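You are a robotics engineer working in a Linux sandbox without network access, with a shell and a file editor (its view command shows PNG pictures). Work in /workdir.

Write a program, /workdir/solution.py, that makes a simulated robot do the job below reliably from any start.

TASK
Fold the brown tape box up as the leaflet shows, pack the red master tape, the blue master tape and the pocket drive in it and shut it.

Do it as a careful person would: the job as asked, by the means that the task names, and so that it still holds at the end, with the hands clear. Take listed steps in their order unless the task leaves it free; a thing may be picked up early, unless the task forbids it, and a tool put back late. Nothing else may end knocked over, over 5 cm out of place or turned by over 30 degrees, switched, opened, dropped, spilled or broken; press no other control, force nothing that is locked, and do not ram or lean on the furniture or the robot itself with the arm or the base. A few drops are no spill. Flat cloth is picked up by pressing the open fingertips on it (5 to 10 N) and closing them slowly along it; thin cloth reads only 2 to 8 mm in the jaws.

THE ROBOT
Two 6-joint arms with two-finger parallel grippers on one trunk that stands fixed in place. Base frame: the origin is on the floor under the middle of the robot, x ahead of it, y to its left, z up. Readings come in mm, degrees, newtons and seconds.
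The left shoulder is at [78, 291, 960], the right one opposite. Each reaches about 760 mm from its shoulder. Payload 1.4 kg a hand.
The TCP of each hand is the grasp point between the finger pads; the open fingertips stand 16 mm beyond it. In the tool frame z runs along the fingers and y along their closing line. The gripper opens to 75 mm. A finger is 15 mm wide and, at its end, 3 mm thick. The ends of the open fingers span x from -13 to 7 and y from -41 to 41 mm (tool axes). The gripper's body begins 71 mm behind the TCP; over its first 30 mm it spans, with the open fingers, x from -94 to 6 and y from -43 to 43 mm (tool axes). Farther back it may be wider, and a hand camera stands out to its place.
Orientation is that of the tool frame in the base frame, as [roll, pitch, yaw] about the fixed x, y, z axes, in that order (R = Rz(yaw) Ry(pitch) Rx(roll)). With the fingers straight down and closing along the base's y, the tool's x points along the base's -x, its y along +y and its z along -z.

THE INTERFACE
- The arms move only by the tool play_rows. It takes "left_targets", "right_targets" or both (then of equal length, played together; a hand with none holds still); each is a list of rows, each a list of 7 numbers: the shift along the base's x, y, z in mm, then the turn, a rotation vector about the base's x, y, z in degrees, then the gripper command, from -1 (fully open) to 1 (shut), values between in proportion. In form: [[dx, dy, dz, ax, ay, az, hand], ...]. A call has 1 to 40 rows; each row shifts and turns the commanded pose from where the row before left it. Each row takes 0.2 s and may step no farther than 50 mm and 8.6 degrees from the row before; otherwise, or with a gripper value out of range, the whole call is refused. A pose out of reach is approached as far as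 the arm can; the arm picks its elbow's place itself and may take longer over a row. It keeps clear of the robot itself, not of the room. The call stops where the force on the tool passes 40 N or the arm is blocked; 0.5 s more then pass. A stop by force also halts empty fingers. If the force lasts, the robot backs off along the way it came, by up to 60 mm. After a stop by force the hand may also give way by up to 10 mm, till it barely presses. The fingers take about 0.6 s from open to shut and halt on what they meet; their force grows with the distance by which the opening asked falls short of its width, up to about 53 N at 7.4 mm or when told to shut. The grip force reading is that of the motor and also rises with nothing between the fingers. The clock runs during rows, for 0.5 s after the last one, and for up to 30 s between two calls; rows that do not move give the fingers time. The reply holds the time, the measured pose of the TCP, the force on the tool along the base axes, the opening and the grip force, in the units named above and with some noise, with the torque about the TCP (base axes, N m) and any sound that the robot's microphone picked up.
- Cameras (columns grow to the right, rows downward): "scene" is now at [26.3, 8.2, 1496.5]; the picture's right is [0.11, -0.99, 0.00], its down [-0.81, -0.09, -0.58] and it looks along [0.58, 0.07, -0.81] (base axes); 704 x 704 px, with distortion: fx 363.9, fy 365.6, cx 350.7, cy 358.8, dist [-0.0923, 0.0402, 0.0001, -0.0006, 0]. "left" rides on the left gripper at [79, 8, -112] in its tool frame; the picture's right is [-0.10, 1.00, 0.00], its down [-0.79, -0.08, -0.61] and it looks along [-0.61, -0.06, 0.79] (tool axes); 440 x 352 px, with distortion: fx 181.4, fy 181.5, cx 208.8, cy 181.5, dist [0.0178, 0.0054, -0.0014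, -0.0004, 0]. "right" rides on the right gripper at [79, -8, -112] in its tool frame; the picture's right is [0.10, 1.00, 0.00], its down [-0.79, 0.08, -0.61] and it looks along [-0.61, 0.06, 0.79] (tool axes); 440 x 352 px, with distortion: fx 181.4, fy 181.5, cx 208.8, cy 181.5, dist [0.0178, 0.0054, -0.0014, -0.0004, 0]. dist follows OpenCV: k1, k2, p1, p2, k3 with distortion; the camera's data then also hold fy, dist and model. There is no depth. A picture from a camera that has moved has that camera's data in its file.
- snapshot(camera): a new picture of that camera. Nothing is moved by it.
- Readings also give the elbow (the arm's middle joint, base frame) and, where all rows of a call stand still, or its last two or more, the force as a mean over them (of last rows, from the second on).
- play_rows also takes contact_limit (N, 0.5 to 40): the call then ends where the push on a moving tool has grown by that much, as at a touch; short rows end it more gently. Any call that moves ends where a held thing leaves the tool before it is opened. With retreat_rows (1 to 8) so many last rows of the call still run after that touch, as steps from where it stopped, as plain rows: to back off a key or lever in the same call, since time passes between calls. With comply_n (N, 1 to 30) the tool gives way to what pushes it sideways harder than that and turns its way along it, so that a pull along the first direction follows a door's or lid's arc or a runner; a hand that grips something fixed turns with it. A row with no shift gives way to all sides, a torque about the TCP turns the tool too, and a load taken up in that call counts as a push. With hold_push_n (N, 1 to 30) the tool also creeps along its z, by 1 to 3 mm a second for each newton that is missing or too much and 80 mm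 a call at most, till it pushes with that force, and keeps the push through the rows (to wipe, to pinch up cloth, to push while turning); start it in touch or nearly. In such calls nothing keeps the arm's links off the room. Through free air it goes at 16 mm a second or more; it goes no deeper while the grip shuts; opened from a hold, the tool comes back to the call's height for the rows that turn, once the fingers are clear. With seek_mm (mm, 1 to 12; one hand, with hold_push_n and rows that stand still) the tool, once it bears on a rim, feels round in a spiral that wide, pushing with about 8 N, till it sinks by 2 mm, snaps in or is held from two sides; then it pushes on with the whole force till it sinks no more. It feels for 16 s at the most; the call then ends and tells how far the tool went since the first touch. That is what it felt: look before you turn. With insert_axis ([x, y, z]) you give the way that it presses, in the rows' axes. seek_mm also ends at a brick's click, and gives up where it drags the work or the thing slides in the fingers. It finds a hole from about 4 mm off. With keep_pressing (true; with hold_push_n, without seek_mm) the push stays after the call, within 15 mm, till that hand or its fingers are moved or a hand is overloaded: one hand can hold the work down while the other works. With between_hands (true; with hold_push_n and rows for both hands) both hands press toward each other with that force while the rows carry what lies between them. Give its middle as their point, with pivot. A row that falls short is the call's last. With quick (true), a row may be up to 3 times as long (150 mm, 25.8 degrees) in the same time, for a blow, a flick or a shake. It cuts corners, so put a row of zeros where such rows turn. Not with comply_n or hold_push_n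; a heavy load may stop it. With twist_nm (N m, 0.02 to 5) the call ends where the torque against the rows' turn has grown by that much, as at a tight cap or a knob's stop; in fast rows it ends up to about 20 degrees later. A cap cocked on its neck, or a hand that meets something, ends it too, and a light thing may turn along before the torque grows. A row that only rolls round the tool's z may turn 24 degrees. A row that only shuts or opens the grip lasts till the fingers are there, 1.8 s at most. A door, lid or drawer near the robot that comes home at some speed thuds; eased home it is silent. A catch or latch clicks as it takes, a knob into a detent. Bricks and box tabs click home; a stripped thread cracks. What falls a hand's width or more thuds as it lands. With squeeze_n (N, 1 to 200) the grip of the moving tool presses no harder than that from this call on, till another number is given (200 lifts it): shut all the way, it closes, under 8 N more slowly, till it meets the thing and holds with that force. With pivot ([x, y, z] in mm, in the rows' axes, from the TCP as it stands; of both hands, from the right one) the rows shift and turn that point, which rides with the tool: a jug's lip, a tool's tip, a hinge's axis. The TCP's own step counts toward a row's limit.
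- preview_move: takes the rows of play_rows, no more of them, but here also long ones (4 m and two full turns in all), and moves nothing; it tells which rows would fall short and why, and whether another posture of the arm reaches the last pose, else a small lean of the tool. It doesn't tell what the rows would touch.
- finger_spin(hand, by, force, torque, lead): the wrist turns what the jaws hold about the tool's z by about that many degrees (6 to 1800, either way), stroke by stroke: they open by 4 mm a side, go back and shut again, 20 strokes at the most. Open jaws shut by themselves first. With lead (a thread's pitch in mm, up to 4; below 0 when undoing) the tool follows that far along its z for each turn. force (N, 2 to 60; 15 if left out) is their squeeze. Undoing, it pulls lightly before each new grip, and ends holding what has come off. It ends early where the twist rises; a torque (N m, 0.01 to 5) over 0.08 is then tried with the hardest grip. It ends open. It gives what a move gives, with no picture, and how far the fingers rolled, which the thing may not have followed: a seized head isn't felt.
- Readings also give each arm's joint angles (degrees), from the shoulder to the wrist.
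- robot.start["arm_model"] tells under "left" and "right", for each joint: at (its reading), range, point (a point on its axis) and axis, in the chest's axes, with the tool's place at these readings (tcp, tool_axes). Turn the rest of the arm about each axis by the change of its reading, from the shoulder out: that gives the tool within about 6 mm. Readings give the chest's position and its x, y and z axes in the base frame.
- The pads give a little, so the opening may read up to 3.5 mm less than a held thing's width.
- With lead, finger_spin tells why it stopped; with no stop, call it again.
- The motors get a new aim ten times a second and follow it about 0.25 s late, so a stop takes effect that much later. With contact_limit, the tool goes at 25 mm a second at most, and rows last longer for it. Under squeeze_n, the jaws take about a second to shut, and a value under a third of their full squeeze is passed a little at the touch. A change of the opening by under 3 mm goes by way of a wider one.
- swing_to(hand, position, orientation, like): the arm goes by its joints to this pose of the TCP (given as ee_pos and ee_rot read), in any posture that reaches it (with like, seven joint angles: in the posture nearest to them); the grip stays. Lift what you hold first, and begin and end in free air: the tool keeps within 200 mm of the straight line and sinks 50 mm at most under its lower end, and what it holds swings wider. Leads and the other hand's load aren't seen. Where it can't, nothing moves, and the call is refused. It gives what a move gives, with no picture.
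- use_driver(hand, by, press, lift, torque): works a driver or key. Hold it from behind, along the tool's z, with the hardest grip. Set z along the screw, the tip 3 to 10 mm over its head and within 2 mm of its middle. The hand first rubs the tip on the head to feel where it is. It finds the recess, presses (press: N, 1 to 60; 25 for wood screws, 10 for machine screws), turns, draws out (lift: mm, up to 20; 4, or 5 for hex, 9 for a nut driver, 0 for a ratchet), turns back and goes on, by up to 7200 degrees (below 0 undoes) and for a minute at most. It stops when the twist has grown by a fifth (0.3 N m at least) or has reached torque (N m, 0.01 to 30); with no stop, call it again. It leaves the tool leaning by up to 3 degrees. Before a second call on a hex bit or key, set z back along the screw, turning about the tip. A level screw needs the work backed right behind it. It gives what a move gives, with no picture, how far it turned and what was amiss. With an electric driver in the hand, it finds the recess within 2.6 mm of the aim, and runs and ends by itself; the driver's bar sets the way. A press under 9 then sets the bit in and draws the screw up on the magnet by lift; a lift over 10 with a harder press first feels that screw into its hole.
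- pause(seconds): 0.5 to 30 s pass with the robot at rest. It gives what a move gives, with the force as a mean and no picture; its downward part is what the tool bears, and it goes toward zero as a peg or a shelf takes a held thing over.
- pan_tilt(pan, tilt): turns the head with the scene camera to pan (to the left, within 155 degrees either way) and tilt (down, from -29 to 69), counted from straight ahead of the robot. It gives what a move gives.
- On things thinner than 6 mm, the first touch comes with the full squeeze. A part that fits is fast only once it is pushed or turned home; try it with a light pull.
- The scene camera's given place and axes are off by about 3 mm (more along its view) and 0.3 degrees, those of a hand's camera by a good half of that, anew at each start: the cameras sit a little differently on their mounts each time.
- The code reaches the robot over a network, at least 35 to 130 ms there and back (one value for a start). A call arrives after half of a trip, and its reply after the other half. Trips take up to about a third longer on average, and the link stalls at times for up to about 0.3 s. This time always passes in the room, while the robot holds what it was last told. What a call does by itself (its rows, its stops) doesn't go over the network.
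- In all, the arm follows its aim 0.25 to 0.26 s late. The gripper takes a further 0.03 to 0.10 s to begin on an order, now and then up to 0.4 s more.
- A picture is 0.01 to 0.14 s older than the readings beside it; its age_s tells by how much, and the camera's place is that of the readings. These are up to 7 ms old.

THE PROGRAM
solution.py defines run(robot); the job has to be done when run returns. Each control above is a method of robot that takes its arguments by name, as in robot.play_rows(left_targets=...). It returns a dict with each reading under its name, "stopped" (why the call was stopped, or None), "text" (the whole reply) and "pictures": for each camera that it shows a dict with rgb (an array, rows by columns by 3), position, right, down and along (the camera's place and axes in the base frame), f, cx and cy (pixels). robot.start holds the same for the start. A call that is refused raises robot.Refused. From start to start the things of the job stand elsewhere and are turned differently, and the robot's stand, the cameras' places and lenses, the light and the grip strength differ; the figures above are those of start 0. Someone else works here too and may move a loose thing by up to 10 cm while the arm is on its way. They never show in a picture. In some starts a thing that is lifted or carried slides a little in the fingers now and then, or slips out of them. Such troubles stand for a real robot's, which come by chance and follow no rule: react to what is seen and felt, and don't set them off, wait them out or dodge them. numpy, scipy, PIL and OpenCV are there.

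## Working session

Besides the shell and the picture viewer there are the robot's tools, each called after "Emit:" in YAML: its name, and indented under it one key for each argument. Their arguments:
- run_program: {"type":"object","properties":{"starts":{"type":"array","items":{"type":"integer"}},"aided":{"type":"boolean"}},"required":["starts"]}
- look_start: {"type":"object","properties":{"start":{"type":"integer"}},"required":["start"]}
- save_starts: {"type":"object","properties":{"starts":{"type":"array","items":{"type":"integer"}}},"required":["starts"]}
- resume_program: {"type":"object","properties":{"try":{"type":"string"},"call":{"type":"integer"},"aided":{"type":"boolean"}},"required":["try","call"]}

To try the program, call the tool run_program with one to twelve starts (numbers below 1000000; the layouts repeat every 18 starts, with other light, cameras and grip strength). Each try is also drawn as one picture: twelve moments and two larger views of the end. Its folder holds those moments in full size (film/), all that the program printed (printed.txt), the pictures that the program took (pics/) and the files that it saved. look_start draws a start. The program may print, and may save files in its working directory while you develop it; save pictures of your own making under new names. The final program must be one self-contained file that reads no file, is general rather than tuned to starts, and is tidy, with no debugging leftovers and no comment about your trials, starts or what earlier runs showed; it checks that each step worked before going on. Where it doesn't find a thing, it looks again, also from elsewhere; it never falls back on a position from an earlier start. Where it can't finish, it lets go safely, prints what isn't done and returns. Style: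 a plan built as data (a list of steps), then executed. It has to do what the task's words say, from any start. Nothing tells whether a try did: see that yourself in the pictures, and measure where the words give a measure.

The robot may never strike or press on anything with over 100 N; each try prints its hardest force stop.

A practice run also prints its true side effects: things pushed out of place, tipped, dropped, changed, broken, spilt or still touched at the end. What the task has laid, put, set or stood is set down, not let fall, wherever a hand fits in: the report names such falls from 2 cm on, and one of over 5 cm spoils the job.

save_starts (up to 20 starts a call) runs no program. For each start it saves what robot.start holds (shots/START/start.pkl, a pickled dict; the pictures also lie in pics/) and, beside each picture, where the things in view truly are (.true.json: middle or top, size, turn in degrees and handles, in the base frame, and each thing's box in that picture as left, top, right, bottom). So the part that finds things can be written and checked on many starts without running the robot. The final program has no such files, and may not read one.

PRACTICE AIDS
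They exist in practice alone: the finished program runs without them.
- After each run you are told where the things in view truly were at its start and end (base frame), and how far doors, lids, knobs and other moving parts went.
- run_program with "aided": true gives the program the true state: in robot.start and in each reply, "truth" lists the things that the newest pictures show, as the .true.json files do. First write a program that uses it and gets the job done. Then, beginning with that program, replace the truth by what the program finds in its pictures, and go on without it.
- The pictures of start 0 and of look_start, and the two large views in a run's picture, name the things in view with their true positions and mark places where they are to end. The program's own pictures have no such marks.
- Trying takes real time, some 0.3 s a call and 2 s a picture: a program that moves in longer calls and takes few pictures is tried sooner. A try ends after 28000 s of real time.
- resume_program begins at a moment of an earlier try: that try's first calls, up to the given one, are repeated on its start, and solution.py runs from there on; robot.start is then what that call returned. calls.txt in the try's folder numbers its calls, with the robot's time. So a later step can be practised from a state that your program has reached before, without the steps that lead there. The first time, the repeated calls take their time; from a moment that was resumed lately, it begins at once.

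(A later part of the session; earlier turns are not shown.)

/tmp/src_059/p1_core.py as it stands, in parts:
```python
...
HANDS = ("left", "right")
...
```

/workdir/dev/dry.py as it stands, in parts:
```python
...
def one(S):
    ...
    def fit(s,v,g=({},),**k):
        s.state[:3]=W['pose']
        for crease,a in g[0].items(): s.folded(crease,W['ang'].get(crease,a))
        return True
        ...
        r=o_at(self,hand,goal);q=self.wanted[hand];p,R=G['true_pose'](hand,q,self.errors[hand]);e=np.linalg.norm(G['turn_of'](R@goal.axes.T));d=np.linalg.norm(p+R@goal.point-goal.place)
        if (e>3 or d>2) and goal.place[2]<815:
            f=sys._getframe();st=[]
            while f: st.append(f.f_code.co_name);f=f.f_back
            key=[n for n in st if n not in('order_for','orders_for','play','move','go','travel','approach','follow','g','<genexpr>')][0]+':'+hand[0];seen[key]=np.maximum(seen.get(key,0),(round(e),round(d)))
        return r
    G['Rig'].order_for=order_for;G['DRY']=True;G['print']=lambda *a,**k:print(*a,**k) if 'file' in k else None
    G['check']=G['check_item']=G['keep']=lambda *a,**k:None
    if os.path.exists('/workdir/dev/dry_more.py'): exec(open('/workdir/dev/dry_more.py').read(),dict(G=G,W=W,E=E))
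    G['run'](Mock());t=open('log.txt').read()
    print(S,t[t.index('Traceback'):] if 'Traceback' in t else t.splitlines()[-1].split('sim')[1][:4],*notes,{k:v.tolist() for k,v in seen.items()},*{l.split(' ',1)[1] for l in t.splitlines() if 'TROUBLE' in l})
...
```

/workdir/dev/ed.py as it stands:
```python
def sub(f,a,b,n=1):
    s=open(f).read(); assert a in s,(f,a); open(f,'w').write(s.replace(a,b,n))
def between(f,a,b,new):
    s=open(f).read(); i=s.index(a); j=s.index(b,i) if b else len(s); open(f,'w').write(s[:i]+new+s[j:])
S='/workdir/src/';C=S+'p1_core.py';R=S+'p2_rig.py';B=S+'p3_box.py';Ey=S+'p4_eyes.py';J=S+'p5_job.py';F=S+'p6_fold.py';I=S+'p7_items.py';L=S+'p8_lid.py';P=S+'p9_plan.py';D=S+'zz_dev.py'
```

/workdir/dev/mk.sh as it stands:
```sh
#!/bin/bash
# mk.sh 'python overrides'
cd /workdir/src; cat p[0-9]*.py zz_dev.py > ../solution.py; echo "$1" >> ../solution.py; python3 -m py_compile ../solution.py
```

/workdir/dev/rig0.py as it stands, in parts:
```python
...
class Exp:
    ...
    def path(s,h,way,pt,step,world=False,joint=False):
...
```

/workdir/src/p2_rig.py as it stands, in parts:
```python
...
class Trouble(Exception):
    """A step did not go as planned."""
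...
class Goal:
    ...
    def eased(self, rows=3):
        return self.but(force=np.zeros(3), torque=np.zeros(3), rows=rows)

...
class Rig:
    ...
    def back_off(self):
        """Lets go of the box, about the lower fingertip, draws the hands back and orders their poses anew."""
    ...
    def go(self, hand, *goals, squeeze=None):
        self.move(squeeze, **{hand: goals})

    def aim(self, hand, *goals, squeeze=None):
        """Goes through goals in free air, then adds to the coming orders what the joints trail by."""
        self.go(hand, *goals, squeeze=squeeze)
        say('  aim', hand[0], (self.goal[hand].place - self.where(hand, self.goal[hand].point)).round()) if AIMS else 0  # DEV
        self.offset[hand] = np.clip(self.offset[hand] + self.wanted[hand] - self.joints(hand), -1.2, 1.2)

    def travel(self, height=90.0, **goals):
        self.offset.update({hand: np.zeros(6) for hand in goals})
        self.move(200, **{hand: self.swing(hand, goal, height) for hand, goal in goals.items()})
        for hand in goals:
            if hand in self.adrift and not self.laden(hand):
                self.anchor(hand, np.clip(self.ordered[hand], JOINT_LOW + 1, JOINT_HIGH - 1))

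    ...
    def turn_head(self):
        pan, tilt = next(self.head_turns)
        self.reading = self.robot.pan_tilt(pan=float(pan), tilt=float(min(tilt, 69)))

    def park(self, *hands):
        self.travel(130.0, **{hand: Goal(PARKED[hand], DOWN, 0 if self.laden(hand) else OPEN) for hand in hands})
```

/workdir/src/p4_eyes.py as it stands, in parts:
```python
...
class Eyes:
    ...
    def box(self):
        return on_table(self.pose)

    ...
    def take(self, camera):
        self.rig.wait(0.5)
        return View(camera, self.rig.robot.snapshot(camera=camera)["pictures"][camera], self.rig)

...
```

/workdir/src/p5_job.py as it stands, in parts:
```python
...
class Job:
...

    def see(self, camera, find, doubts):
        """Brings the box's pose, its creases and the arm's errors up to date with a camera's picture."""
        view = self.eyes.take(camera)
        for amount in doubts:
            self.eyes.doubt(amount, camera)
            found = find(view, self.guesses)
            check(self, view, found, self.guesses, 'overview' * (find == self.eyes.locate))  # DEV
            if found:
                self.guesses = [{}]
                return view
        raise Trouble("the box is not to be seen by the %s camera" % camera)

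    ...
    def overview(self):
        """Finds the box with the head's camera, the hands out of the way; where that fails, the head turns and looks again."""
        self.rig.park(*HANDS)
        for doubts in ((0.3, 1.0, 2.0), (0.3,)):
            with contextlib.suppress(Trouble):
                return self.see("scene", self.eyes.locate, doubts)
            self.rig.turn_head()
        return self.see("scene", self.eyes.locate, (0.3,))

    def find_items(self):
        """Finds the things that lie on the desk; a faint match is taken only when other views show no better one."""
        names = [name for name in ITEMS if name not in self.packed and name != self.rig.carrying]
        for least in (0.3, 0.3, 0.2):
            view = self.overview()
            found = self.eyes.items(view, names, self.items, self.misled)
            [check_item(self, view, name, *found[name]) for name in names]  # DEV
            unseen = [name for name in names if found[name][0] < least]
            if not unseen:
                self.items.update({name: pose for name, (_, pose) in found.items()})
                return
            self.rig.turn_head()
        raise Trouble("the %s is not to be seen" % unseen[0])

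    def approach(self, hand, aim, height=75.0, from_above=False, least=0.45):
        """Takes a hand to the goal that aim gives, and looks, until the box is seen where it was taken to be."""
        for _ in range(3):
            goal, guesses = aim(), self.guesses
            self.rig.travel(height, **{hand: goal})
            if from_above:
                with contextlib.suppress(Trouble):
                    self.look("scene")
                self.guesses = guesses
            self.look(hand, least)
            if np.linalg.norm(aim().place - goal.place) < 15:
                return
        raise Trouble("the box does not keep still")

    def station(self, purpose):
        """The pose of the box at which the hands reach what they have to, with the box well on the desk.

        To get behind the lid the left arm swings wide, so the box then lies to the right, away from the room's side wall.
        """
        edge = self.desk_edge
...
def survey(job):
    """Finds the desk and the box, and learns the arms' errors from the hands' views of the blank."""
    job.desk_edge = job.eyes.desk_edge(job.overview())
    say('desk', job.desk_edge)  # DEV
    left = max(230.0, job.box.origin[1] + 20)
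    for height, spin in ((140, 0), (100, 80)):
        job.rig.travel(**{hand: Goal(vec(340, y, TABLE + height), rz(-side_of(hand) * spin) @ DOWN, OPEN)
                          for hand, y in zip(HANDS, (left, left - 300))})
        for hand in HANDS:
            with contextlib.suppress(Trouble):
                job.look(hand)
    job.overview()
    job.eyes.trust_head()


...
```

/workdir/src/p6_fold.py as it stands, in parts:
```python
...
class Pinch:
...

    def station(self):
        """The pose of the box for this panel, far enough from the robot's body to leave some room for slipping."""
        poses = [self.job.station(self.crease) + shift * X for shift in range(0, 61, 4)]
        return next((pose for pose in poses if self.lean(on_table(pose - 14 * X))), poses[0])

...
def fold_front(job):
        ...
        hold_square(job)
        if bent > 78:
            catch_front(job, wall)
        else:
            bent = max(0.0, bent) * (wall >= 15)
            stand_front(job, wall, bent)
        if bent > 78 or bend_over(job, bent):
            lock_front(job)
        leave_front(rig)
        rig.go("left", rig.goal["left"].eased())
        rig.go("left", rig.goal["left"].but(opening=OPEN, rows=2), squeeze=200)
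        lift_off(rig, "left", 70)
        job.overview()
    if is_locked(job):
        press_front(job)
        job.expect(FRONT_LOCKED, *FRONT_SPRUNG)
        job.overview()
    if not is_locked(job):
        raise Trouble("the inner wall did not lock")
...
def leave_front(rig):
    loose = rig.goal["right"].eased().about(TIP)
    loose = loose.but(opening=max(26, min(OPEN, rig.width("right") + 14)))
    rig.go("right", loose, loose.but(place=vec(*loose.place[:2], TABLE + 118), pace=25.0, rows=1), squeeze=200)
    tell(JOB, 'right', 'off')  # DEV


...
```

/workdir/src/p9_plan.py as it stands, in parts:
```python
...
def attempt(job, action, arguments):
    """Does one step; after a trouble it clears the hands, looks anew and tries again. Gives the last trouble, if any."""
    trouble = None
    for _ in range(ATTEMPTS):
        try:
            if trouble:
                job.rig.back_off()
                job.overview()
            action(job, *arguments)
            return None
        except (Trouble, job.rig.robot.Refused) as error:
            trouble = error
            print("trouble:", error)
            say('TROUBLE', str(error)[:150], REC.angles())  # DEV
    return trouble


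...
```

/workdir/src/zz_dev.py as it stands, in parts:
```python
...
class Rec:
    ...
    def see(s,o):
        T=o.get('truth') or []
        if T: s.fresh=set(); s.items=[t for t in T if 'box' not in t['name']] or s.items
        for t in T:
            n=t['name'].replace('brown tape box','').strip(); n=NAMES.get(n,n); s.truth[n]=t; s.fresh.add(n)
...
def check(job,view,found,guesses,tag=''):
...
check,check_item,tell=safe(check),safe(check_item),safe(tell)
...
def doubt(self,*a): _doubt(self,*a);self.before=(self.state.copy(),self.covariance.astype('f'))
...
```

```bash
cd /workdir && cp -r src /tmp/src_060 && cat > /tmp/e1.py <<'EOF'
import sys; sys.path.insert(0,'/workdir/dev')
from ed import *
between(J,'    def see(self, camera, find, doubts):','    def find_items(self):','''    def see(self, camera, find, doubts, guesses=None):
        """Brings the box's pose, its creases and the arm's errors up to date; gives the view, if it shows the box."""
        view = self.eyes.take(camera)
        for amount in doubts:
            self.eyes.doubt(amount, camera)
            found = find(view, guesses or self.guesses)
            check(self, view, found, guesses or self.guesses, 'overview' * (find == self.eyes.locate))  # DEV
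            if found:
                self.guesses = [{}]
                return view
        return None

    def look(self, camera, guesses=None, least=0.45):
        return self.see(camera, lambda view, guesses: self.eyes.fit(view, guesses, least=least), (0.2, 1.0), guesses)

    def overview(self):
        """Finds the box with the head's camera, the hands out of the way; where that fails, the head turns and looks again."""
        self.rig.park(*HANDS)
        for doubts in ((0.3, 1.0, 2.0), (0.3,), (0.3,)):
            view = self.see("scene", self.eyes.locate, doubts)
            if view:
                return view
            self.rig.turn_head()
        raise Trouble("the box is not to be seen")

''')
between(J,'    def approach(self, hand','    def station(self','''    def approach(self, hand, aim, height=75.0, from_above=False, least=0.45):
        """Takes a hand to the goal that aim gives, and looks, until the box is seen where it was taken to be.

        A blurred or shaded view from the hand may show fewer edges, as long as the head's camera finds the box.
        """
        for _ in range(3):
            goal, guesses = aim(), self.guesses
            self.rig.travel(height, **{hand: goal})
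            if from_above:
                self.look("scene")
            if not self.look(hand, guesses, least):
                if not self.look("scene", guesses):
                    raise Trouble("the box is not where it was")
                self.look(hand, guesses, 0.3)
            if np.linalg.norm(aim().place - goal.place) < 15:
                return
        raise Trouble("the box does not keep still")

''')
sub(J,'''            with contextlib.suppress(Trouble):
                job.look(hand)
''','''            job.look(hand)
''')
sub(F,'''        leave_front(rig)
        rig.go("left", rig.goal["left"].eased())''','''        leave_front(rig)
        rig.park("right")
        rig.go("left", rig.goal["left"].eased())''')
sub(P,'''            job.rig.back_off()
            print("Not done''','''            with contextlib.suppress(Trouble, robot.Refused):
                job.rig.back_off()
                job.rig.park(*HANDS)
            print("Not done''')
EOF
python3 /tmp/e1.py && grep -n "would meet" -B8 -A6 runs/060_start131/log.txt | cut -c1-220; cat dev/dry.py | head -60
```

```text
77-#320 d155 r26 m170 o-1 r want [-10 -72  66] is [ -9 -72  67] F [-2 -5  5] w58 WT=46 fFE=95 
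78-#321 d167 r26 m170 o-0 r want [-10 -70  62] is [ -9 -70  62] F [-1 -4  5] w56 WT=61 fFE=97 
79-#322 d179 r27 m170 o1 r want [-10 -65  57] is [ -9 -68  57] F [ 0 -2  7] w55 WT=75 fS=86 
80-#323 d187 r34 m170 o3 r want [-10 -59  51] is [ -9 -60  52] F [-1 -4  5] w53 nFE=94 WT=86 fS=89 
81-#323 SABOTAGE 1
82-#324 off r want [-10 -87 118] is [-11 -89 116] F [ 1  0 -1] w67 nFE=88 FW=52 WT=44 IW=1 fFE=84 fS=85 
83-#327   (et the other arm; short by 11.)
84-#328   anchor refused left
85:#329 TROUBLE a move was stopped: row 4 (row 4: the arm would meet the other arm; short by 11.0 mm and 1.0 degrees) box(395,136,0)6/0 nFE=87 nS=84
86-#330   anchor refused left
87-#343   moved box(400,131,1)0/0 
88-#348 square l want [-35  45   1] is [-41  48   2] F [-3  1 26] w52 box(400,131,0)0/0 nFE=89 nS=92 
89-#354 f[0. 0.] r want [-10 -86  67] is [-12 -75  71] F [-3 -3  2] w62 FW=84 WT=66 IW=4 fFE=89 
90-#355 f[ 0. -1.] r want [-10 -86  67] is [-12 -74  69] F [2 0 3] w62 WT=69 IW=5 
91-#356   hinge error 8
import pickle,json,os,sys,types,numpy as np
os.makedirs('/tmp/dry',exist_ok=True);os.chdir('/tmp/dry')
EDGE={9:150,**{s:200 for s in(1,2,8,11,12,14)},4:250,16:250,6:350,17:350}
def one(S):
    M=types.ModuleType('sol');G=M.__dict__
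    exec(compile(open('/workdir/solution.py').read(),'solution.py','exec'),G);vec=G['vec']
    T=json.load(open(f'/workdir/shots/{S}/pics/000_scene.true.json'))['things']
    b=[t for t in T if t['name']=='brown tape box'][0];its=sorted([t for t in T if 'box' not in t['name']],key=lambda t:'drive' not in t['name'])
    W=dict(pose=vec(*b['centre'][:2],b['yaw']),items={n:vec(*t['centre'][:2],t['yaw']) for n,t in zip(G['ITEMS'],its)},held=None,ang={});notes=[]
    for n in G['ITEMS']: W['items'].setdefault(n,vec(500,-200,0))
    class Mock:
        class Refused(Exception):pass
        def __init__(s):
            s.start=pickle.load(open(f'/workdir/shots/{S}/start.pkl','rb'))
            s.P={h:list(G['forward'](h,np.array(s.start[h+'_joint angles'])[[0,1,3,4,5,6]])[:2]) for h in('left','right')};s.o=dict(s.start,stopped=None,text='')
        def play_rows(s,**k):
            o=dict(s.o)
            for h in('left','right'):
                rows=k.get(h+'_targets') or []
                for r in rows:
                    assert len(rows)<=40 and np.linalg.norm(r[:3])<=50 and np.linalg.norm(r[3:6])<=8.6 and abs(r[6])<=1,r
                    s.P[h]=[s.P[h][0]+r[:3],G['turn'](r[3:6])@s.P[h][1]];q,e=G['inverse'](h,*s.P[h])
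                    o[h+'_joint angles']=[*q[:2],0,*q[2:]];o[h+'_grip_width']=max(2.,37.5*(1-r[6]))
                    if h=='right' and r[6]==1 and W['held']: o[h+'_grip_width']=G['ITEMS'][W['held']][1]
            o['time']+=.2*max(len(k.get(h+'_targets') or []) for h in('left','right'))+.6;s.o=o;return dict(o)
        def swing_to(s,hand,position,orientation,like=None):
            s.P[hand]=[np.array(position),G['Rotation'].from_euler('xyz',orientation,degrees=True).as_matrix()];return s.play_rows(**{hand+'_targets':[[0]*6+[1-s.o[hand+'_grip_width']/37.5]]})
        def pause(s,seconds):s.o['time']+=seconds;return dict(s.o)
        def pan_tilt(s,**k):return dict(s.o)
        def snapshot(s,camera):return dict(pictures={camera:s.start['pictures'][camera]},time=s.o['time'])
    E=G['Eyes']
    def fit(s,v,g=({},),**k):
        s.state[:3]=W['pose']
        for crease,a in g[0].items(): s.folded(crease,W['ang'].get(crease,a))
        return True
    E.fit=E.locate=fit;E.take=lambda s,c:types.SimpleNamespace(camera=c);E.desk_edge=lambda s,v:EDGE.get(S,300)
    om=E.moved
    def moved(s,pose=None,spread=4):
        if pose is not None: W['pose']=pose.copy()
    E.moved=moved
    E.items=lambda s,v,names,*a,**k:{n:(.6,W['items'][n].copy()) for n in names}
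    def refine(s,v,n,*a,**k):
        if v.camera=='right': W['held']=n
        return .6,W['items'][n].copy()
    E.refine=refine
    def wrapf(name,after,holder=None):
        f=getattr(holder,name) if holder else G[name]
        def g(*a,**k): r=f(*a,**k);after(*a,**k);return r
        setattr(holder,name,g) if holder else G.__setitem__(name,g)
    def slid(rig,hand,goal,shift,*a):
        if hand=='left': notes.append('dragbox');W['pose'][:2]+=shift[:2]
        else: W['items'][W['held']][:2]+=shift[:2];notes.append('drag')
        W['held']=None
    def put(job,n,goal,*a): W['items'][n]=vec(*goal.place[:2],0);W['held']=None;notes.append('put')
    def stroked(p,a,*_):
        c=[n for n,v in G['PINCHES'].items() if v[0]==p.spot][0];W['ang'][c]=5 if a<2 else 22 if a<15 else 40 if a<30 else 65 if a<55 else 98
        if a<2: notes.append('%s:%d'%(G['SHORT'][c],p.lean(p.job.box)))
    wrapf('slide',slid);wrapf('set_down',put);wrapf('stroke',stroked,G['Pinch'])
    o_at=G['Rig'].order_for;seen={}
    def order_for(self,hand,goal):
```

```bash
cd /workdir && dev/mk.sh 'OVERRIDE=0;GO_ON=False' && time python3 dev/dry.py 0 3 9 13 2>&1 | tail -12
```

```text
0  110 drag put drag drag drag put dragbox fS:53 nS:45 fW:53 nW:43 fl:53 put put put {'lock_front:r': [3, 0]}
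3  102 put put dragbox fS:53 nS:45 fW:53 nW:43 fl:53 put put put {'lock_front:r': [3, 0]}
9  102 drag put put dragbox fS:53 nS:45 fW:53 nW:43 fl:53 put put put {'lock_front:r': [6, 0]}
13  101 drag dragbox dragbox fS:53 nS:45 fW:53 nW:43 fl:53 put put put {'lock_front:r': [3, 0]}
real	0m36.464s
user	0m36.571s
sys	0m0.068s
```

Emit:
run_program:
  starts: [135,144,145,146,147,148,149,150,151,152,154,155]
  aided: true

```text
start 135: the program ran to its end; ended at 1183 s after 630 calls; force stops 1, the hardest at 40 N; side effects: none; picture: runs/061_start135/film.png
truly, at the start (base frame, mm): brown tape box middle [299.0, 153.0, 751.0], turned -14.0 degrees; master tape middle [229.0, -148.0, 758.0], turned -53.0 degrees; brown tape box inside top [300.0, 154.0, 753.0], turned -14.0 degrees; master tape middle [291.0, -273.0, 758.0], turned -155.0 degrees; pocket drive middle [460.0, -122.0, 758.0], turned -17.0 degrees; brown tape box front wall middle [270.0, 34.0, 751.0], turned to -0.0 degrees (shut 90.0, open 0.0); brown tape box right side middle [413.0, 125.0, 751.0], turned to 0.0 degrees (shut 90.0, open 0.0); brown tape box left side middle [185.0, 181.0, 751.0], turned to 0.0 degrees (shut 90.0, open 0.0); brown tape box back wall middle [328.0, 271.0, 751.0], turned to -0.0 degrees (shut 90.0, open 0.0); brown tape box wall top middle [263.0, 6.0, 751.0], turned to -0.0 degrees (shut 90.0, open 0.0); brown tape box right front ear middle [384.0, 6.0, 751.0], turned to -0.0 degrees (shut 90.0, open 0.0); brown tape box left front ear middle [156.0, 61.0, 751.0], turned to -0.0 degrees (shut 90.0, open 0.0); brown tape box inner wall middle [256.0, -22.0, 751.0], turned to 0.0 degrees (shut 90.0, open 0.0); brown tape box right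 back ear middle [442.0, 243.0, 751.0], turned to 0.0 degrees (shut 90.0, open 0.0); brown tape box left back ear middle [215.0, 299.0, 751.0], turned to 0.0 degrees (shut 90.0, open 0.0); brown tape box lid middle [356.0, 385.0, 751.0], turned to 0.0 degrees (shut 90.0, open 0.0)
truly, at the end (base frame, mm): brown tape box middle [396.0, -65.0, 751.0], turned -1.0 degrees; master tape middle [434.0, -98.0, 761.0], turned 89.0 degrees; brown tape box inside top [396.0, -63.0, 753.0], turned -1.0 degrees; master tape middle [355.0, -97.0, 761.0], turned -89.0 degrees; pocket drive middle [386.0, -15.0, 761.0], turned -1.0 degrees; brown tape box wall top middle [395.0, -158.0, 803.0], turned to 85.2 degrees (shut 90.0, open 0.0); brown tape box front wall middle [395.0, -162.0, 777.0], turned to 89.5 degrees (shut 90.0, open 0.0); brown tape box inner wall middle [395.0, -154.0, 778.0], turned to 94.0 degrees (shut 90.0, open 0.0); brown tape box lid flap middle [395.0, -150.0, 776.0], turned to 85.6 degrees (shut 90.0, open 0.0)
truly, parts that move: brown tape box front wall turns from 90 (shut) to 0 (open) degrees: -0 at the start, -4.4 to 91.1 on the way, 89.5 at the end; brown tape box right side turns from 90 (shut) to 0 (open) degrees: 0 at the start, 0 to 138 on the way, 89.6 at the end; brown tape box left side turns from 90 (shut) to 0 (open) degrees: 0 at the start, 0 to 146.5 on the way, 90.2 at the end; brown tape box back wall turns from 90 (shut) to 0 (open) degrees: -0 at the start, -2.1 to 90.5 on the way, 87.6 at the end; brown tape box wall top turns from 90 (shut) to 0 (open) degrees: -0 at the start, -0.1 to 96.2 on the way, 85.2 at the end; brown tape box right front ear turns from 90 (shut) to 0 (open) degrees: -0 at the start, -5.3 to 152.3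 on the way, 89.6 at the end; brown tape box left front ear turns from 90 (shut) to 0 (open) degrees: -0 at the start, -22.8 to 149.5 on the way, 89.6 at the end; brown tape box inner wall turns from 90 (shut) to 0 (open) degrees: 0 at the start, -0.1 to 110.3 on the way, 94 at the end
The box is folded, packed and shut.

start 144: the program ran to its end; ended at 1335 s after 662 calls; force stops 1, the hardest at 40 N; side effects: none; picture: runs/061_start144/film.png
truly, at the start (base frame, mm): brown tape box middle [473.0, 196.0, 751.0], turned -17.0 degrees; master tape middle [380.0, -229.0, 758.0], turned -100.0 degrees; brown tape box inside top [474.0, 197.0, 753.0], turned -17.0 degrees; master tape middle [735.0, -81.0, 758.0], turned -60.0 degrees; pocket drive middle [519.0, -97.0, 758.0], turned 22.0 degrees; brown tape box left front ear middle [325.0, 113.0, 751.0], turned to -0.0 degrees (shut 90.0, open 0.0); brown tape box left side middle [361.0, 230.0, 751.0], turned to 0.0 degrees (shut 90.0, open 0.0); brown tape box front wall middle [437.0, 79.0, 751.0], turned to -0.0 degrees (shut 90.0, open 0.0); brown tape box wall top middle [428.0, 51.0, 751.0], turned to 0.0 degrees (shut 90.0, open 0.0); brown tape box inner wall middle [420.0, 24.0, 751.0], turned to 0.0 degrees (shut 90.0, open 0.0); brown tape box left back ear middle [398.0, 347.0, 751.0], turned to 0.0 degrees (shut 90.0, open 0.0); brown tape box right front ear middle [548.0, 44.0, 751.0], turned to -0.0 degrees (shut 90.0, open 0.0); brown tape box back wall middle [509.0, 312.0, 751.0], turned to -0.0 degrees (shut 90.0, open 0.0); brown tape box right side middle [585.0, 161.0, 751.0], turned to 0.0 degrees (shut 90.0, open 0.0); brown tape box right back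 ear middle [621.0, 277.0, 751.0], turned to 0.0 degrees (shut 90.0, open 0.0); brown tape box left lid wing middle [443.0, 459.0, 751.0], turned to 0.0 degrees (shut 90.0, open 0.0)
truly, at the end (base frame, mm): brown tape box middle [398.0, -59.0, 751.0], turned 0.0 degrees; master tape middle [436.0, -92.0, 761.0], turned -92.0 degrees; brown tape box inside top [398.0, -57.0, 753.0], turned 0.0 degrees; master tape middle [358.0, -92.0, 761.0], turned 88.0 degrees; pocket drive middle [389.0, -10.0, 761.0], turned -1.0 degrees; brown tape box wall top middle [397.0, -153.0, 803.0], turned to 87.7 degrees (shut 90.0, open 0.0); brown tape box front wall middle [397.0, -156.0, 777.0], turned to 89.4 degrees (shut 90.0, open 0.0); brown tape box inner wall middle [397.0, -149.0, 778.0], turned to 91.5 degrees (shut 90.0, open 0.0); brown tape box lid flap middle [397.0, -144.0, 776.0], turned to 85.7 degrees (shut 90.0, open 0.0); brown tape box right front ear middle [460.0, -153.0, 777.0], turned to 89.6 degrees (shut 90.0, open 0.0)
truly, parts that move: brown tape box left front ear turns from 90 (shut) to 0 (open) degrees: -0 at the start, -13.4 to 151.9 on the way, 89.6 at the end; brown tape box left side turns from 90 (shut) to 0 (open) degrees: 0 at the start, 0 to 142.6 on the way, 90.5 at the end; brown tape box front wall turns from 90 (shut) to 0 (open) degrees: -0 at the start, -2.9 to 91.4 on the way, 89.4 at the end; brown tape box wall top turns from 90 (shut) to 0 (open) degrees: 0 at the start, -0.2 to 96.7 on the way, 87.7 at the end; brown tape box inner wall turns from 90 (shut) to 0 (open) degrees: 0 at the start, 0 to 110.5 on the way, 91.5 at the end; brown tape box left back ear turns from 90 (shut) to 0 (open) degrees: 0 at the start,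 -13.7 to 164.5 on the way, 92.8 at the end; brown tape box right front ear turns from 90 (shut) to 0 (open) degrees: -0 at the start, -1.1 to 142.9 on the way, 89.6 at the end; brown tape box back wall turns from 90 (shut) to 0 (open) degrees: -0 at the start, -2.2 to 90.5 on the way, 87.6 at the end
The box is folded, packed and shut.

start 145: the program ran to its end; ended at 1255 s after 664 calls; force stops 2, the hardest at 40 N; side effects: none; picture: runs/061_start145/film.png
truly, at the start (base frame, mm): brown tape box middle [331.0, 238.0, 751.0], turned -1.0 degrees; master tape middle [309.0, -217.0, 758.0], turned -99.0 degrees; brown tape box inside top [331.0, 239.0, 753.0], turned -1.0 degrees; master tape middle [509.0, -84.0, 758.0], turned -125.0 degrees; pocket drive middle [659.0, -80.0, 758.0], turned -162.0 degrees; brown tape box front wall middle [328.0, 115.0, 751.0], turned to -0.0 degrees (shut 90.0, open 0.0); brown tape box wall top middle [328.0, 87.0, 751.0], turned to -0.0 degrees (shut 90.0, open 0.0); brown tape box inner wall middle [327.0, 58.0, 751.0], turned to 0.0 degrees (shut 90.0, open 0.0); brown tape box left front ear middle [211.0, 118.0, 751.0], turned to -0.0 degrees (shut 90.0, open 0.0); brown tape box right front ear middle [445.0, 112.0, 751.0], turned to -0.0 degrees (shut 90.0, open 0.0); brown tape box left side middle [214.0, 241.0, 751.0], turned to 0.0 degrees (shut 90.0, open 0.0); brown tape box right side middle [448.0, 235.0, 751.0], turned to 0.0 degrees (shut 90.0, open 0.0); brown tape box back wall middle [334.0, 360.0, 751.0], turned to -0.0 degrees (shut 90.0, open 0.0); brown tape box left back ear middle [217.0, 362.0, 751.0], turned to 0.0 degrees (shut 90.0, open 0.0); brown tape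 box right back ear middle [451.0, 357.0, 751.0], turned to 0.0 degrees (shut 90.0, open 0.0); brown tape box lid middle [337.0, 477.0, 751.0], turned to 0.0 degrees (shut 90.0, open 0.0)
truly, at the end (base frame, mm): brown tape box middle [396.0, -57.0, 751.0], turned 0.0 degrees; master tape middle [433.0, -92.0, 761.0], turned -94.0 degrees; brown tape box inside top [396.0, -55.0, 753.0], turned 0.0 degrees; master tape middle [356.0, -89.0, 761.0], turned -91.0 degrees; pocket drive middle [389.0, -6.0, 761.0], turned -180.0 degrees; brown tape box wall top middle [396.0, -150.0, 803.0], turned to 89.2 degrees (shut 90.0, open 0.0); brown tape box front wall middle [396.0, -154.0, 777.0], turned to 89.4 degrees (shut 90.0, open 0.0); brown tape box inner wall middle [396.0, -147.0, 777.0], turned to 90.0 degrees (shut 90.0, open 0.0); brown tape box lid flap middle [396.0, -142.0, 775.0], turned to 85.3 degrees (shut 90.0, open 0.0)
truly, parts that move: brown tape box front wall turns from 90 (shut) to 0 (open) degrees: -0 at the start, -3.2 to 91.2 on the way, 89.4 at the end; brown tape box wall top turns from 90 (shut) to 0 (open) degrees: -0 at the start, -0.2 to 98.2 on the way, 89.2 at the end; brown tape box inner wall turns from 90 (shut) to 0 (open) degrees: 0 at the start, 0 to 109.2 on the way, 90 at the end; brown tape box left front ear turns from 90 (shut) to 0 (open) degrees: -0 at the start, -17.4 to 151.9 on the way, 89.6 at the end; brown tape box right front ear turns from 90 (shut) to 0 (open) degrees: -0 at the start, -26.2 to 152.2 on the way, 89.6 at the end; brown tape box left side turns from 90 (shut) to 0 (open) degrees: 0 at the start, 0 to 144.2 on the way, 90 at the end; brown tape box right side turns from 90 (shut) to 0 (open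) degrees: 0 at the start, 0 to 146.4 on the way, 89.6 at the end; brown tape box back wall turns from 90 (shut) to 0 (open) degrees: -0 at the start, -1.5 to 90.5 on the way, 87.6 at the end
trouble: a move was stopped: stopped in row 13 (right hand): the held thing left the tool; the commanded pose is now the measured one
trouble: a move was stopped: stopped in row 3 (left hand): the force on the tool passed its limit at 40 N (the readings are from after the stop); the commanded pose is now the measured one
The box is folded, packed and shut.

start 146: the program ran to its end; ended at 1122 s after 585 calls; force stops 0; side effects: none; picture: runs/061_start146/film.png
truly, at the start (base frame, mm): brown tape box middle [396.0, 18.0, 751.0], turned 31.0 degrees; master tape middle [401.0, -340.0, 758.0], turned -48.0 degrees; brown tape box inside top [395.0, 19.0, 753.0], turned 31.0 degrees; master tape middle [438.0, -197.0, 761.0], turned -91.0 degrees; pocket drive middle [609.0, -185.0, 758.0], turned 33.0 degrees; brown tape box left back ear middle [234.0, 63.0, 751.0], turned to 0.0 degrees (shut 90.0, open 0.0); brown tape box left side middle [295.0, -42.0, 751.0], turned to 0.0 degrees (shut 90.0, open 0.0); brown tape box left front ear middle [358.0, -147.0, 751.0], turned to 0.0 degrees (shut 90.0, open 0.0); brown tape box back wall middle [334.0, 123.0, 751.0], turned to -0.0 degrees (shut 90.0, open 0.0); brown tape box left lid wing middle [180.0, 172.0, 751.0], turned to 0.0 degrees (shut 90.0, open 0.0); brown tape box inner wall middle [488.0, -137.0, 751.0], turned to -0.0 degrees (shut 90.0, open 0.0); brown tape box wall top middle [473.0, -112.0, 752.0], turned to -0.0 degrees (shut 90.0, open 0.0); brown tape box front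 wall middle [459.0, -87.0, 752.0], turned to 0.0 degrees (shut 90.0, open 0.0); brown tape box lid middle [274.0, 224.0, 751.0], turned to 0.0 degrees (shut 90.0, open 0.0); brown tape box right back ear middle [435.0, 182.0, 751.0], turned to 0.0 degrees (shut 90.0, open 0.0); brown tape box right side middle [497.0, 78.0, 752.0], turned to -0.0 degrees (shut 90.0, open 0.0)
truly, at the end (base frame, mm): brown tape box middle [409.0, -62.0, 751.0], turned 0.0 degrees; master tape middle [447.0, -96.0, 761.0], turned 89.0 degrees; brown tape box inside top [409.0, -60.0, 753.0], turned 0.0 degrees; master tape middle [369.0, -95.0, 761.0], turned -92.0 degrees; pocket drive middle [408.0, -10.0, 761.0], turned 0.0 degrees; brown tape box wall top middle [408.0, -156.0, 803.0], turned to 88.7 degrees (shut 90.0, open 0.0); brown tape box front wall middle [408.0, -159.0, 777.0], turned to 89.4 degrees (shut 90.0, open 0.0); brown tape box inner wall middle [409.0, -152.0, 778.0], turned to 90.5 degrees (shut 90.0, open 0.0); brown tape box lid flap middle [409.0, -147.0, 775.0], turned to 85.6 degrees (shut 90.0, open 0.0); brown tape box right front ear middle [471.0, -156.0, 777.0], turned to 89.6 degrees (shut 90.0, open 0.0); brown tape box left side middle [317.0, -62.0, 777.0], turned to 89.6 degrees (shut 90.0, open 0.0)
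truly, parts that move: brown tape box left back ear turns from 90 (shut) to 0 (open) degrees: 0 at the start, -17.9 to 165 on the way, 92.9 at the end; brown tape box left side turns from 90 (shut) to 0 (open) degrees: 0 at the start, 0 to 142.7 on the way, 89.6 at the end; brown tape box left front ear turns from 90 (shut) to 0 (open) degrees: 0 at the start, -17.9 to 151.7 on the way, 89.6 at the end; brown tape box back wall turns from 90 (shut) to 0 (open) degrees: -0 at the start, -0.9 to 90.4 on the way, 87.7 at the end; brown tape box left lid wing turns from 90 (shut) to 0 (open) degrees: 0 at the start, 0 to 153 on the way, 88.7 at the end; brown tape box inner wall turns from 90 (shut) to 0 (open) degrees: -0 at the start, -0.1 to 109.9 on the way, 90.5 at the end; brown tape box wall top turns from 90 (shut) to 0 (open) degrees: -0 at the start, -0.2 to 98.5 on the way, 88.7 at the end; brown tape box front wall turns from 90 (shut) to 0 (open) degrees: 0 at the start, -3.4 to 91.3 on the way, 89.4 at the end
The box is folded, packed and shut.

start 147: the program ran to its end; ended at 1213 s after 629 calls; force stops 1, the hardest at 42 N; side effects: none; picture: runs/061_start147/film.png
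truly, at the start (base frame, mm): brown tape box middle [503.0, 188.0, 751.0], turned 8.0 degrees; master tape middle [390.0, -104.0, 758.0], turned 150.0 degrees; brown tape box inside top [503.0, 189.0, 753.0], turned 8.0 degrees; master tape middle [473.0, -275.0, 758.0], turned 6.0 degrees; pocket drive middle [512.0, -102.0, 758.0], turned -81.0 degrees; brown tape box left side middle [387.0, 172.0, 751.0], turned to 0.0 degrees (shut 90.0, open 0.0); brown tape box left front ear middle [403.0, 51.0, 751.0], turned to -0.0 degrees (shut 90.0, open 0.0); brown tape box left back ear middle [371.0, 293.0, 751.0], turned to 0.0 degrees (shut 90.0, open 0.0); brown tape box front wall middle [519.0, 66.0, 751.0], turned to -0.0 degrees (shut 90.0, open 0.0); brown tape box wall top middle [523.0, 38.0, 751.0], turned to -0.0 degrees (shut 90.0, open 0.0); brown tape box inner wall middle [527.0, 10.0, 751.0], turned to -0.0 degrees (shut 90.0, open 0.0); brown tape box back wall middle [487.0, 309.0, 751.0], turned to -0.0 degrees (shut 90.0, open 0.0); brown tape box left lid wing middle [365.0, 414.0, 751.0], turned to 0.0 degrees (shut 90.0, open 0.0); brown tape box right side middle [619.0, 203.0, 751.0], turned to 0.0 degrees (shut 90.0, open 0.0); brown tape box right front ear middle [635.0, 81.0, 751.0], turned to -0.0 degrees (shut 90.0, open 0.0); brown tape box lid middle [472.0, 425.0, 751.0], turned to 0.0 degrees (shut 90.0, open 0.0)
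truly, at the end (base frame, mm): brown tape box middle [403.0, -64.0, 751.0], turned 0.0 degrees; master tape middle [439.0, -110.0, 761.0], turned -90.0 degrees; brown tape box inside top [403.0, -62.0, 753.0], turned 0.0 degrees; master tape middle [362.0, -109.0, 761.0], turned 90.0 degrees; pocket drive middle [395.0, -25.0, 761.0], turned 2.0 degrees; brown tape box lid flap middle [404.0, 150.0, 965.0], turned to 53.9 degrees (shut 90.0, open 0.0); brown tape box left lid wing middle [312.0, 100.0, 878.0], turned to 75.1 degrees (shut 90.0, open 0.0); brown tape box wall top middle [403.0, -157.0, 804.0], turned to 73.7 degrees (shut 90.0, open 0.0); brown tape box lid middle [404.0, 115.0, 866.0], turned to 19.2 degrees (shut 90.0, open 0.0); brown tape box front wall middle [403.0, -160.0, 777.0], turned to 89.7 degrees (shut 90.0, open 0.0); brown tape box inner wall middle [403.0, -153.0, 779.0], turned to 105.1 degrees (shut 90.0, open 0.0)
truly, parts that move: brown tape box left side turns from 90 (shut) to 0 (open) degrees: 0 at the start, 0 to 148 on the way, 88.5 at the end; brown tape box left front ear turns from 90 (shut) to 0 (open) degrees: -0 at the start, -32.2 to 151.7 on the way, 89.6 at the end; brown tape box left back ear turns from 90 (shut) to 0 (open) degrees: 0 at the start, -32.2 to 164.8 on the way, 93 at the end; brown tape box front wall turns from 90 (shut) to 0 (open) degrees: -0 at the start, -3.4 to 90.9 on the way, 89.7 at the end; brown tape box wall top turns from 90 (shut) to 0 (open) degrees: -0 at the start, -0.3 to 80.5 on the way, 73.7 at the end; brown tape box inner wall turns from 90 (shut) to 0 (open) degrees: -0 at the start, -0 to 111.5 on the way, 105.1 at the end; brown tape box back wall turns from 90 (shut)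 to 0 (open) degrees: -0 at the start, -1.2 to 91.1 on the way, 42 at the end; brown tape box left lid wing turns from 90 (shut) to 0 (open) degrees: 0 at the start, 0 to 151.5 on the way, 75.1 at the end
trouble: a move was stopped: stopped in row 5 (left hand): the force on the tool passed its limit at 42 N (the readings are from after the stop); the commanded pose is now the measured one

start 148: the program ran to its end; ended at 1070 s after 566 calls; force stops 1, the hardest at 40 N; side effects: none; picture: runs/061_start148/film.png
truly, at the start (base frame, mm): brown tape box middle [394.0, 42.0, 752.0], turned 13.0 degrees; master tape middle [416.0, -272.0, 758.0], turned -10.0 degrees; brown tape box inside top [394.0, 43.0, 753.0], turned 13.0 degrees; master tape middle [473.0, -385.0, 758.0], turned -96.0 degrees; pocket drive middle [329.0, -387.0, 758.0], turned -90.0 degrees; brown tape box left side middle [280.0, 16.0, 752.0], turned to -0.0 degrees (shut 90.0, open 0.0); brown tape box left front ear middle [306.0, -103.0, 752.0], turned to -0.0 degrees (shut 90.0, open 0.0); brown tape box left back ear middle [253.0, 135.0, 752.0], turned to -0.0 degrees (shut 90.0, open 0.0); brown tape box front wall middle [420.0, -78.0, 752.0], turned to -0.0 degrees (shut 90.0, open 0.0); brown tape box back wall middle [367.0, 161.0, 752.0], turned to -0.1 degrees (shut 90.0, open 0.0); brown tape box wall top middle [427.0, -106.0, 752.0], turned to -0.0 degrees (shut 90.0, open 0.0); brown tape box inner wall middle [433.0, -134.0, 752.0], turned to 0.0 degrees (shut 90.0, open 0.0); brown tape box right side middle [508.0, 67.0, 752.0], turned to -0.0 degrees (shut 90.0, open 0.0); brown tape box left lid wing middle [237.0, 255.0, 752.0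], turned to 0.0 degrees (shut 90.0, open 0.0); brown tape box right front ear middle [535.0, -53.0, 752.0], turned to -0.0 degrees (shut 90.0, open 0.0); brown tape box right back ear middle [482.0, 186.0, 752.0], turned to -0.0 degrees (shut 90.0, open 0.0)
truly, at the end (base frame, mm): brown tape box middle [400.0, -54.0, 751.0], turned -1.0 degrees; master tape middle [436.0, -89.0, 761.0], turned 87.0 degrees; brown tape box inside top [400.0, -53.0, 753.0], turned -1.0 degrees; master tape middle [361.0, -87.0, 761.0], turned -90.0 degrees; pocket drive middle [398.0, -4.0, 761.0], turned -1.0 degrees; brown tape box wall top middle [399.0, -148.0, 803.0], turned to 84.8 degrees (shut 90.0, open 0.0); brown tape box front wall middle [399.0, -151.0, 777.0], turned to 89.5 degrees (shut 90.0, open 0.0); brown tape box inner wall middle [399.0, -144.0, 778.0], turned to 94.4 degrees (shut 90.0, open 0.0); brown tape box lid flap middle [399.0, -140.0, 775.0], turned to 85.5 degrees (shut 90.0, open 0.0); brown tape box right front ear middle [461.0, -149.0, 777.0], turned to 89.6 degrees (shut 90.0, open 0.0)
truly, parts that move: brown tape box left side turns from 90 (shut) to 0 (open) degrees: -0 at the start, -0 to 145.9 on the way, 90.3 at the end; brown tape box left front ear turns from 90 (shut) to 0 (open) degrees: -0 at the start, -21.6 to 151.7 on the way, 89.6 at the end; brown tape box left back ear turns from 90 (shut) to 0 (open) degrees: -0 at the start, -21.9 to 164.4 on the way, 92.1 at the end; brown tape box front wall turns from 90 (shut) to 0 (open) degrees: -0 at the start, -1.5 to 91.3 on the way, 89.5 at the end; brown tape box back wall turns from 90 (shut) to 0 (open) degrees: -0.1 at the start, -2.4 to 90.5 on the way, 87.6 at the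 end; brown tape box wall top turns from 90 (shut) to 0 (open) degrees: -0 at the start, -0.3 to 98.6 on the way, 84.8 at the end; brown tape box inner wall turns from 90 (shut) to 0 (open) degrees: 0 at the start, 0 to 109 on the way, 94.4 at the end; brown tape box right side turns from 90 (shut) to 0 (open) degrees: -0 at the start, -0 to 140.5 on the way, 89.6 at the end
The box is folded, packed and shut.

start 149: the program ran to its end; ended at 1316 s after 673 calls; force stops 1, the hardest at 40 N; side effects: none; picture: runs/061_start149/film.png
truly, at the start (base frame, mm): brown tape box middle [461.0, 178.0, 751.0], turned -19.0 degrees; master tape middle [380.0, -98.0, 758.0], turned 16.0 degrees; brown tape box inside top [461.0, 180.0, 753.0], turned -19.0 degrees; master tape middle [622.0, -43.0, 758.0], turned -172.0 degrees; pocket drive middle [559.0, -135.0, 758.0], turned -16.0 degrees; brown tape box left front ear middle [310.0, 101.0, 751.0], turned to -0.0 degrees (shut 90.0, open 0.0); brown tape box left side middle [350.0, 217.0, 751.0], turned to 0.0 degrees (shut 90.0, open 0.0); brown tape box inner wall middle [402.0, 9.0, 751.0], turned to 0.0 degrees (shut 90.0, open 0.0); brown tape box wall top middle [411.0, 36.0, 751.0], turned to 0.0 degrees (shut 90.0, open 0.0); brown tape box front wall middle [420.0, 63.0, 751.0], turned to -0.0 degrees (shut 90.0, open 0.0); brown tape box left back ear middle [390.0, 332.0, 751.0], turned to 0.0 degrees (shut 90.0, open 0.0); brown tape box right front ear middle [531.0, 24.0, 751.0], turned to -0.0 degrees (shut 90.0, open 0.0); brown tape box back wall middle [501.0, 294.0, 751.0], turned to -0.0 degrees (shut 90.0, open 0.0); brown tape box right side middle [571.0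, 140.0, 751.0], turned to 0.0 degrees (shut 90.0, open 0.0); brown tape box left lid wing middle [439.0, 443.0, 751.0], turned to 0.0 degrees (shut 90.0, open 0.0); brown tape box right back ear middle [611.0, 255.0, 751.0], turned to 0.0 degrees (shut 90.0, open 0.0)
truly, at the end (base frame, mm): brown tape box middle [399.0, -60.0, 751.0], turned 0.0 degrees; master tape middle [434.0, -94.0, 761.0], turned 87.0 degrees; brown tape box inside top [399.0, -59.0, 753.0], turned 0.0 degrees; master tape middle [359.0, -95.0, 761.0], turned -90.0 degrees; pocket drive middle [396.0, -10.0, 761.0], turned -1.0 degrees; brown tape box wall top middle [399.0, -154.0, 802.0], turned to 91.1 degrees (shut 90.0, open 0.0); brown tape box front wall middle [399.0, -157.0, 777.0], turned to 89.4 degrees (shut 90.0, open 0.0); brown tape box inner wall middle [399.0, -150.0, 777.0], turned to 88.1 degrees (shut 90.0, open 0.0); brown tape box lid flap middle [399.0, -146.0, 776.0], turned to 85.6 degrees (shut 90.0, open 0.0); brown tape box right front ear middle [461.0, -154.0, 777.0], turned to 89.6 degrees (shut 90.0, open 0.0); brown tape box left side middle [308.0, -60.0, 777.0], turned to 90.7 degrees (shut 90.0, open 0.0)
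truly, parts that move: brown tape box left front ear turns from 90 (shut) to 0 (open) degrees: -0 at the start, -19.2 to 151.8 on the way, 89.6 at the end; brown tape box left side turns from 90 (shut) to 0 (open) degrees: 0 at the start, 0 to 143.2 on the way, 90.7 at the end; brown tape box inner wall turns from 90 (shut) to 0 (open) degrees: 0 at the start, 0 to 108.5 on the way, 88.1 at the end; brown tape box wall top turns from 90 (shut) to 0 (open) degrees: 0 at the start, -0.2 to 98.2 on the way, 91.1 at the end; brown tape box front wall turns from 90 (shut) to 0 (open) degrees: -0 at the start, -2.8 to 91.4 on the way, 89.4 at the end; brown tape box left back ear turns from 90 (shut) to 0 (open) degrees: 0 at the start, -19.1 to 164.8 on the way, 92.6 at the end; brown tape box right front ear turns from 90 (shut) to 0 (open) degrees: -0 at the start, -2.4 to 150.7 on the way, 89.6 at the end; brown tape box back wall turns from 90 (shut) to 0 (open) degrees: -0 at the start, -2 to 90.5 on the way, 87.6 at the end
The box is folded, packed and shut.

start 150: the program ran to its end; ended at 1293 s after 666 calls; force stops 0; side effects: none; picture: runs/061_start150/film.png
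truly, at the start (base frame, mm): brown tape box middle [478.0, 157.0, 751.0], turned 3.0 degrees; master tape middle [557.0, -254.0, 758.0], turned -25.0 degrees; brown tape box inside top [478.0, 159.0, 753.0], turned 3.0 degrees; master tape middle [648.0, -42.0, 758.0], turned 125.0 degrees; pocket drive middle [460.0, -130.0, 758.0], turned -90.0 degrees; brown tape box left side middle [361.0, 150.0, 751.0], turned to 0.0 degrees (shut 90.0, open 0.0); brown tape box left front ear middle [368.0, 28.0, 751.0], turned to -0.0 degrees (shut 90.0, open 0.0); brown tape box left back ear middle [354.0, 272.0, 751.0], turned to 0.0 degrees (shut 90.0, open 0.0); brown tape box front wall middle [485.0, 35.0, 751.0], turned to -0.0 degrees (shut 90.0, open 0.0); brown tape box wall top middle [487.0, 7.0, 751.0], turned to -0.0 degrees (shut 90.0, open 0.0); brown tape box back wall middle [471.0, 279.0, 751.0], turned to -0.0 degrees (shut 90.0, open 0.0); brown tape box inner wall middle [489.0, -22.0, 751.0], turned to 0.0 degrees (shut 90.0, open 0.0); brown tape box left lid wing middle [356.0, 393.0, 751.0], turned to 0.0 degrees (shut 90.0, open 0.0); brown tape box right side middle [595.0, 164.0, 751.0], turned to 0.0 degrees (shut 90.0, open 0.0); brown tape box right front ear middle [602.0, 42.0, 751.0], turned to -0.0 degrees (shut 90.0, open 0.0); brown tape box lid middle [464.0, 396.0, 751.0], turned to 0.0 degrees (shut 90.0, open 0.0)
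truly, at the end (base frame, mm): brown tape box middle [422.0, -63.0, 751.0], turned 0.0 degrees; master tape middle [460.0, -95.0, 761.0], turned 88.0 degrees; brown tape box inside top [422.0, -61.0, 753.0], turned 0.0 degrees; master tape middle [380.0, -94.0, 761.0], turned 91.0 degrees; pocket drive middle [415.0, -11.0, 761.0], turned 180.0 degrees; brown tape box wall top middle [422.0, -156.0, 803.0], turned to 88.9 degrees (shut 90.0, open 0.0); brown tape box front wall middle [422.0, -160.0, 777.0], turned to 89.4 degrees (shut 90.0, open 0.0); brown tape box inner wall middle [422.0, -152.0, 778.0], turned to 90.3 degrees (shut 90.0, open 0.0); brown tape box lid flap middle [422.0, -148.0, 775.0], turned to 85.3 degrees (shut 90.0, open 0.0)
truly, parts that move: brown tape box left side turns from 90 (shut) to 0 (open) degrees: 0 at the start, 0 to 139.6 on the way, 90 at the end; brown tape box left front ear turns from 90 (shut) to 0 (open) degrees: -0 at the start, -10.3 to 151.7 on the way, 89.6 at the end; brown tape box left back ear turns from 90 (shut) to 0 (open) degrees: 0 at the start, -10.2 to 164.9 on the way, 92.9 at the end; brown tape box front wall turns from 90 (shut) to 0 (open) degrees: -0 at the start, -5.4 to 91 on the way, 89.4 at the end; brown tape box wall top turns from 90 (shut) to 0 (open) degrees: -0 at the start, -0.2 to 97.8 on the way, 88.9 at the end; brown tape box back wall turns from 90 (shut) to 0 (open) degrees: -0 at the start, -2.2 to 90.5 on the way, 87.6 at the end; brown tape box inner wall turns from 90 (shut) to 0 (open) degrees: 0 at the start, 0 to 108.7 on the way, 90.3 at the end; brown tape box left lid wing turns from 90 (shut) to 0 (open) degrees: 0 at the start, 0 to 154.3 on the way, 88.2 at the end
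The box is folded, packed and shut.

start 151: the program ran to its end; ended at 1155 s after 584 calls; force stops 2, the hardest at 40 N; side effects: none; picture: runs/061_start151/film.png
truly, at the start (base frame, mm): brown tape box middle [472.0, 62.0, 751.0], turned 14.0 degrees; master tape middle [368.0, -218.0, 758.0], turned 171.0 degrees; brown tape box inside top [472.0, 64.0, 753.0], turned 14.0 degrees; master tape middle [503.0, -296.0, 758.0], turned -176.0 degrees; pocket drive middle [621.0, -168.0, 758.0], turned -153.0 degrees; brown tape box left side middle [358.0, 33.0, 751.0], turned to 0.0 degrees (shut 90.0, open 0.0); brown tape box left back ear middle [329.0, 151.0, 751.0], turned to 0.0 degrees (shut 90.0, open 0.0); brown tape box left front ear middle [389.0, -85.0, 751.0], turned to -0.0 degrees (shut 90.0, open 0.0); brown tape box back wall middle [442.0, 181.0, 751.0], turned to -0.0 degrees (shut 90.0, open 0.0); brown tape box inner wall middle [516.0, -112.0, 751.0], turned to -0.0 degrees (shut 90.0, open 0.0); brown tape box left lid wing middle [308.0, 271.0, 751.0], turned to 0.0 degrees (shut 90.0, open 0.0); brown tape box wall top middle [509.0, -84.0, 751.0], turned to -0.0 degrees (shut 90.0, open 0.0); brown tape box front wall middle [502.0, -56.0, 751.0], turned to -0.0 degrees (shut 90.0, open 0.0); brown tape box lid middle [413.0, 294.0, 751.0], turned to 0.0 degrees (shut 90.0, open 0.0); brown tape box right side middle [586.0, 91.0, 751.0], turned to 0.0 degrees (shut 90.0, open 0.0); brown tape box right back ear middle [555.0, 209.0, 751.0], turned to 0.0 degrees (shut 90.0, open 0.0)
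truly, at the end (base frame, mm): brown tape box middle [399.0, -65.0, 751.0], turned 0.0 degrees; master tape middle [435.0, -98.0, 761.0], turned -90.0 degrees; brown tape box inside top [399.0, -63.0, 753.0], turned 0.0 degrees; master tape middle [357.0, -97.0, 761.0], turned -92.0 degrees; pocket drive middle [392.0, -15.0, 761.0], turned 179.0 degrees; brown tape box wall top middle [399.0, -158.0, 803.0], turned to 87.8 degrees (shut 90.0, open 0.0); brown tape box front wall middle [399.0, -162.0, 777.0], turned to 89.4 degrees (shut 90.0, open 0.0); brown tape box inner wall middle [399.0, -155.0, 778.0], turned to 91.4 degrees (shut 90.0, open 0.0); brown tape box lid flap middle [399.0, -150.0, 775.0], turned to 85.4 degrees (shut 90.0, open 0.0)
truly, parts that move: brown tape box left side turns from 90 (shut) to 0 (open) degrees: 0 at the start, 0 to 142.2 on the way, 91.1 at the end; brown tape box left back ear turns from 90 (shut) to 0 (open) degrees: 0 at the start, -16 to 165 on the way, 93.1 at the end; brown tape box left front ear turns from 90 (shut) to 0 (open) degrees: -0 at the start, -16 to 151.5 on the way, 89.6 at the end; brown tape box back wall turns from 90 (shut) to 0 (open) degrees: -0 at the start, -1.4 to 90.5 on the way, 87.6 at the end; brown tape box inner wall turns from 90 (shut) to 0 (open) degrees: -0 at the start, -0 to 109.9 on the way, 91.4 at the end; brown tape box left lid wing turns from 90 (shut) to 0 (open) degrees: 0 at the start, 0 to 155.5 on the way, 89.3 at the end; brown tape box wall top turns from 90 (shut) to 0 (open) degrees: -0 at the start, -0.2 to 96.7 on the way, 87.8 at the end; brown tape box front wall turns from 90 (shut) to 0 (open) degrees: -0 at the start, -1.2 to 90.7 on the way, 89.4 at the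 end
The box is folded, packed and shut.

start 152: the program ran to its end; ended at 1321 s after 696 calls; force stops 2, the hardest at 40 N; side effects: none; picture: runs/061_start152/film.png
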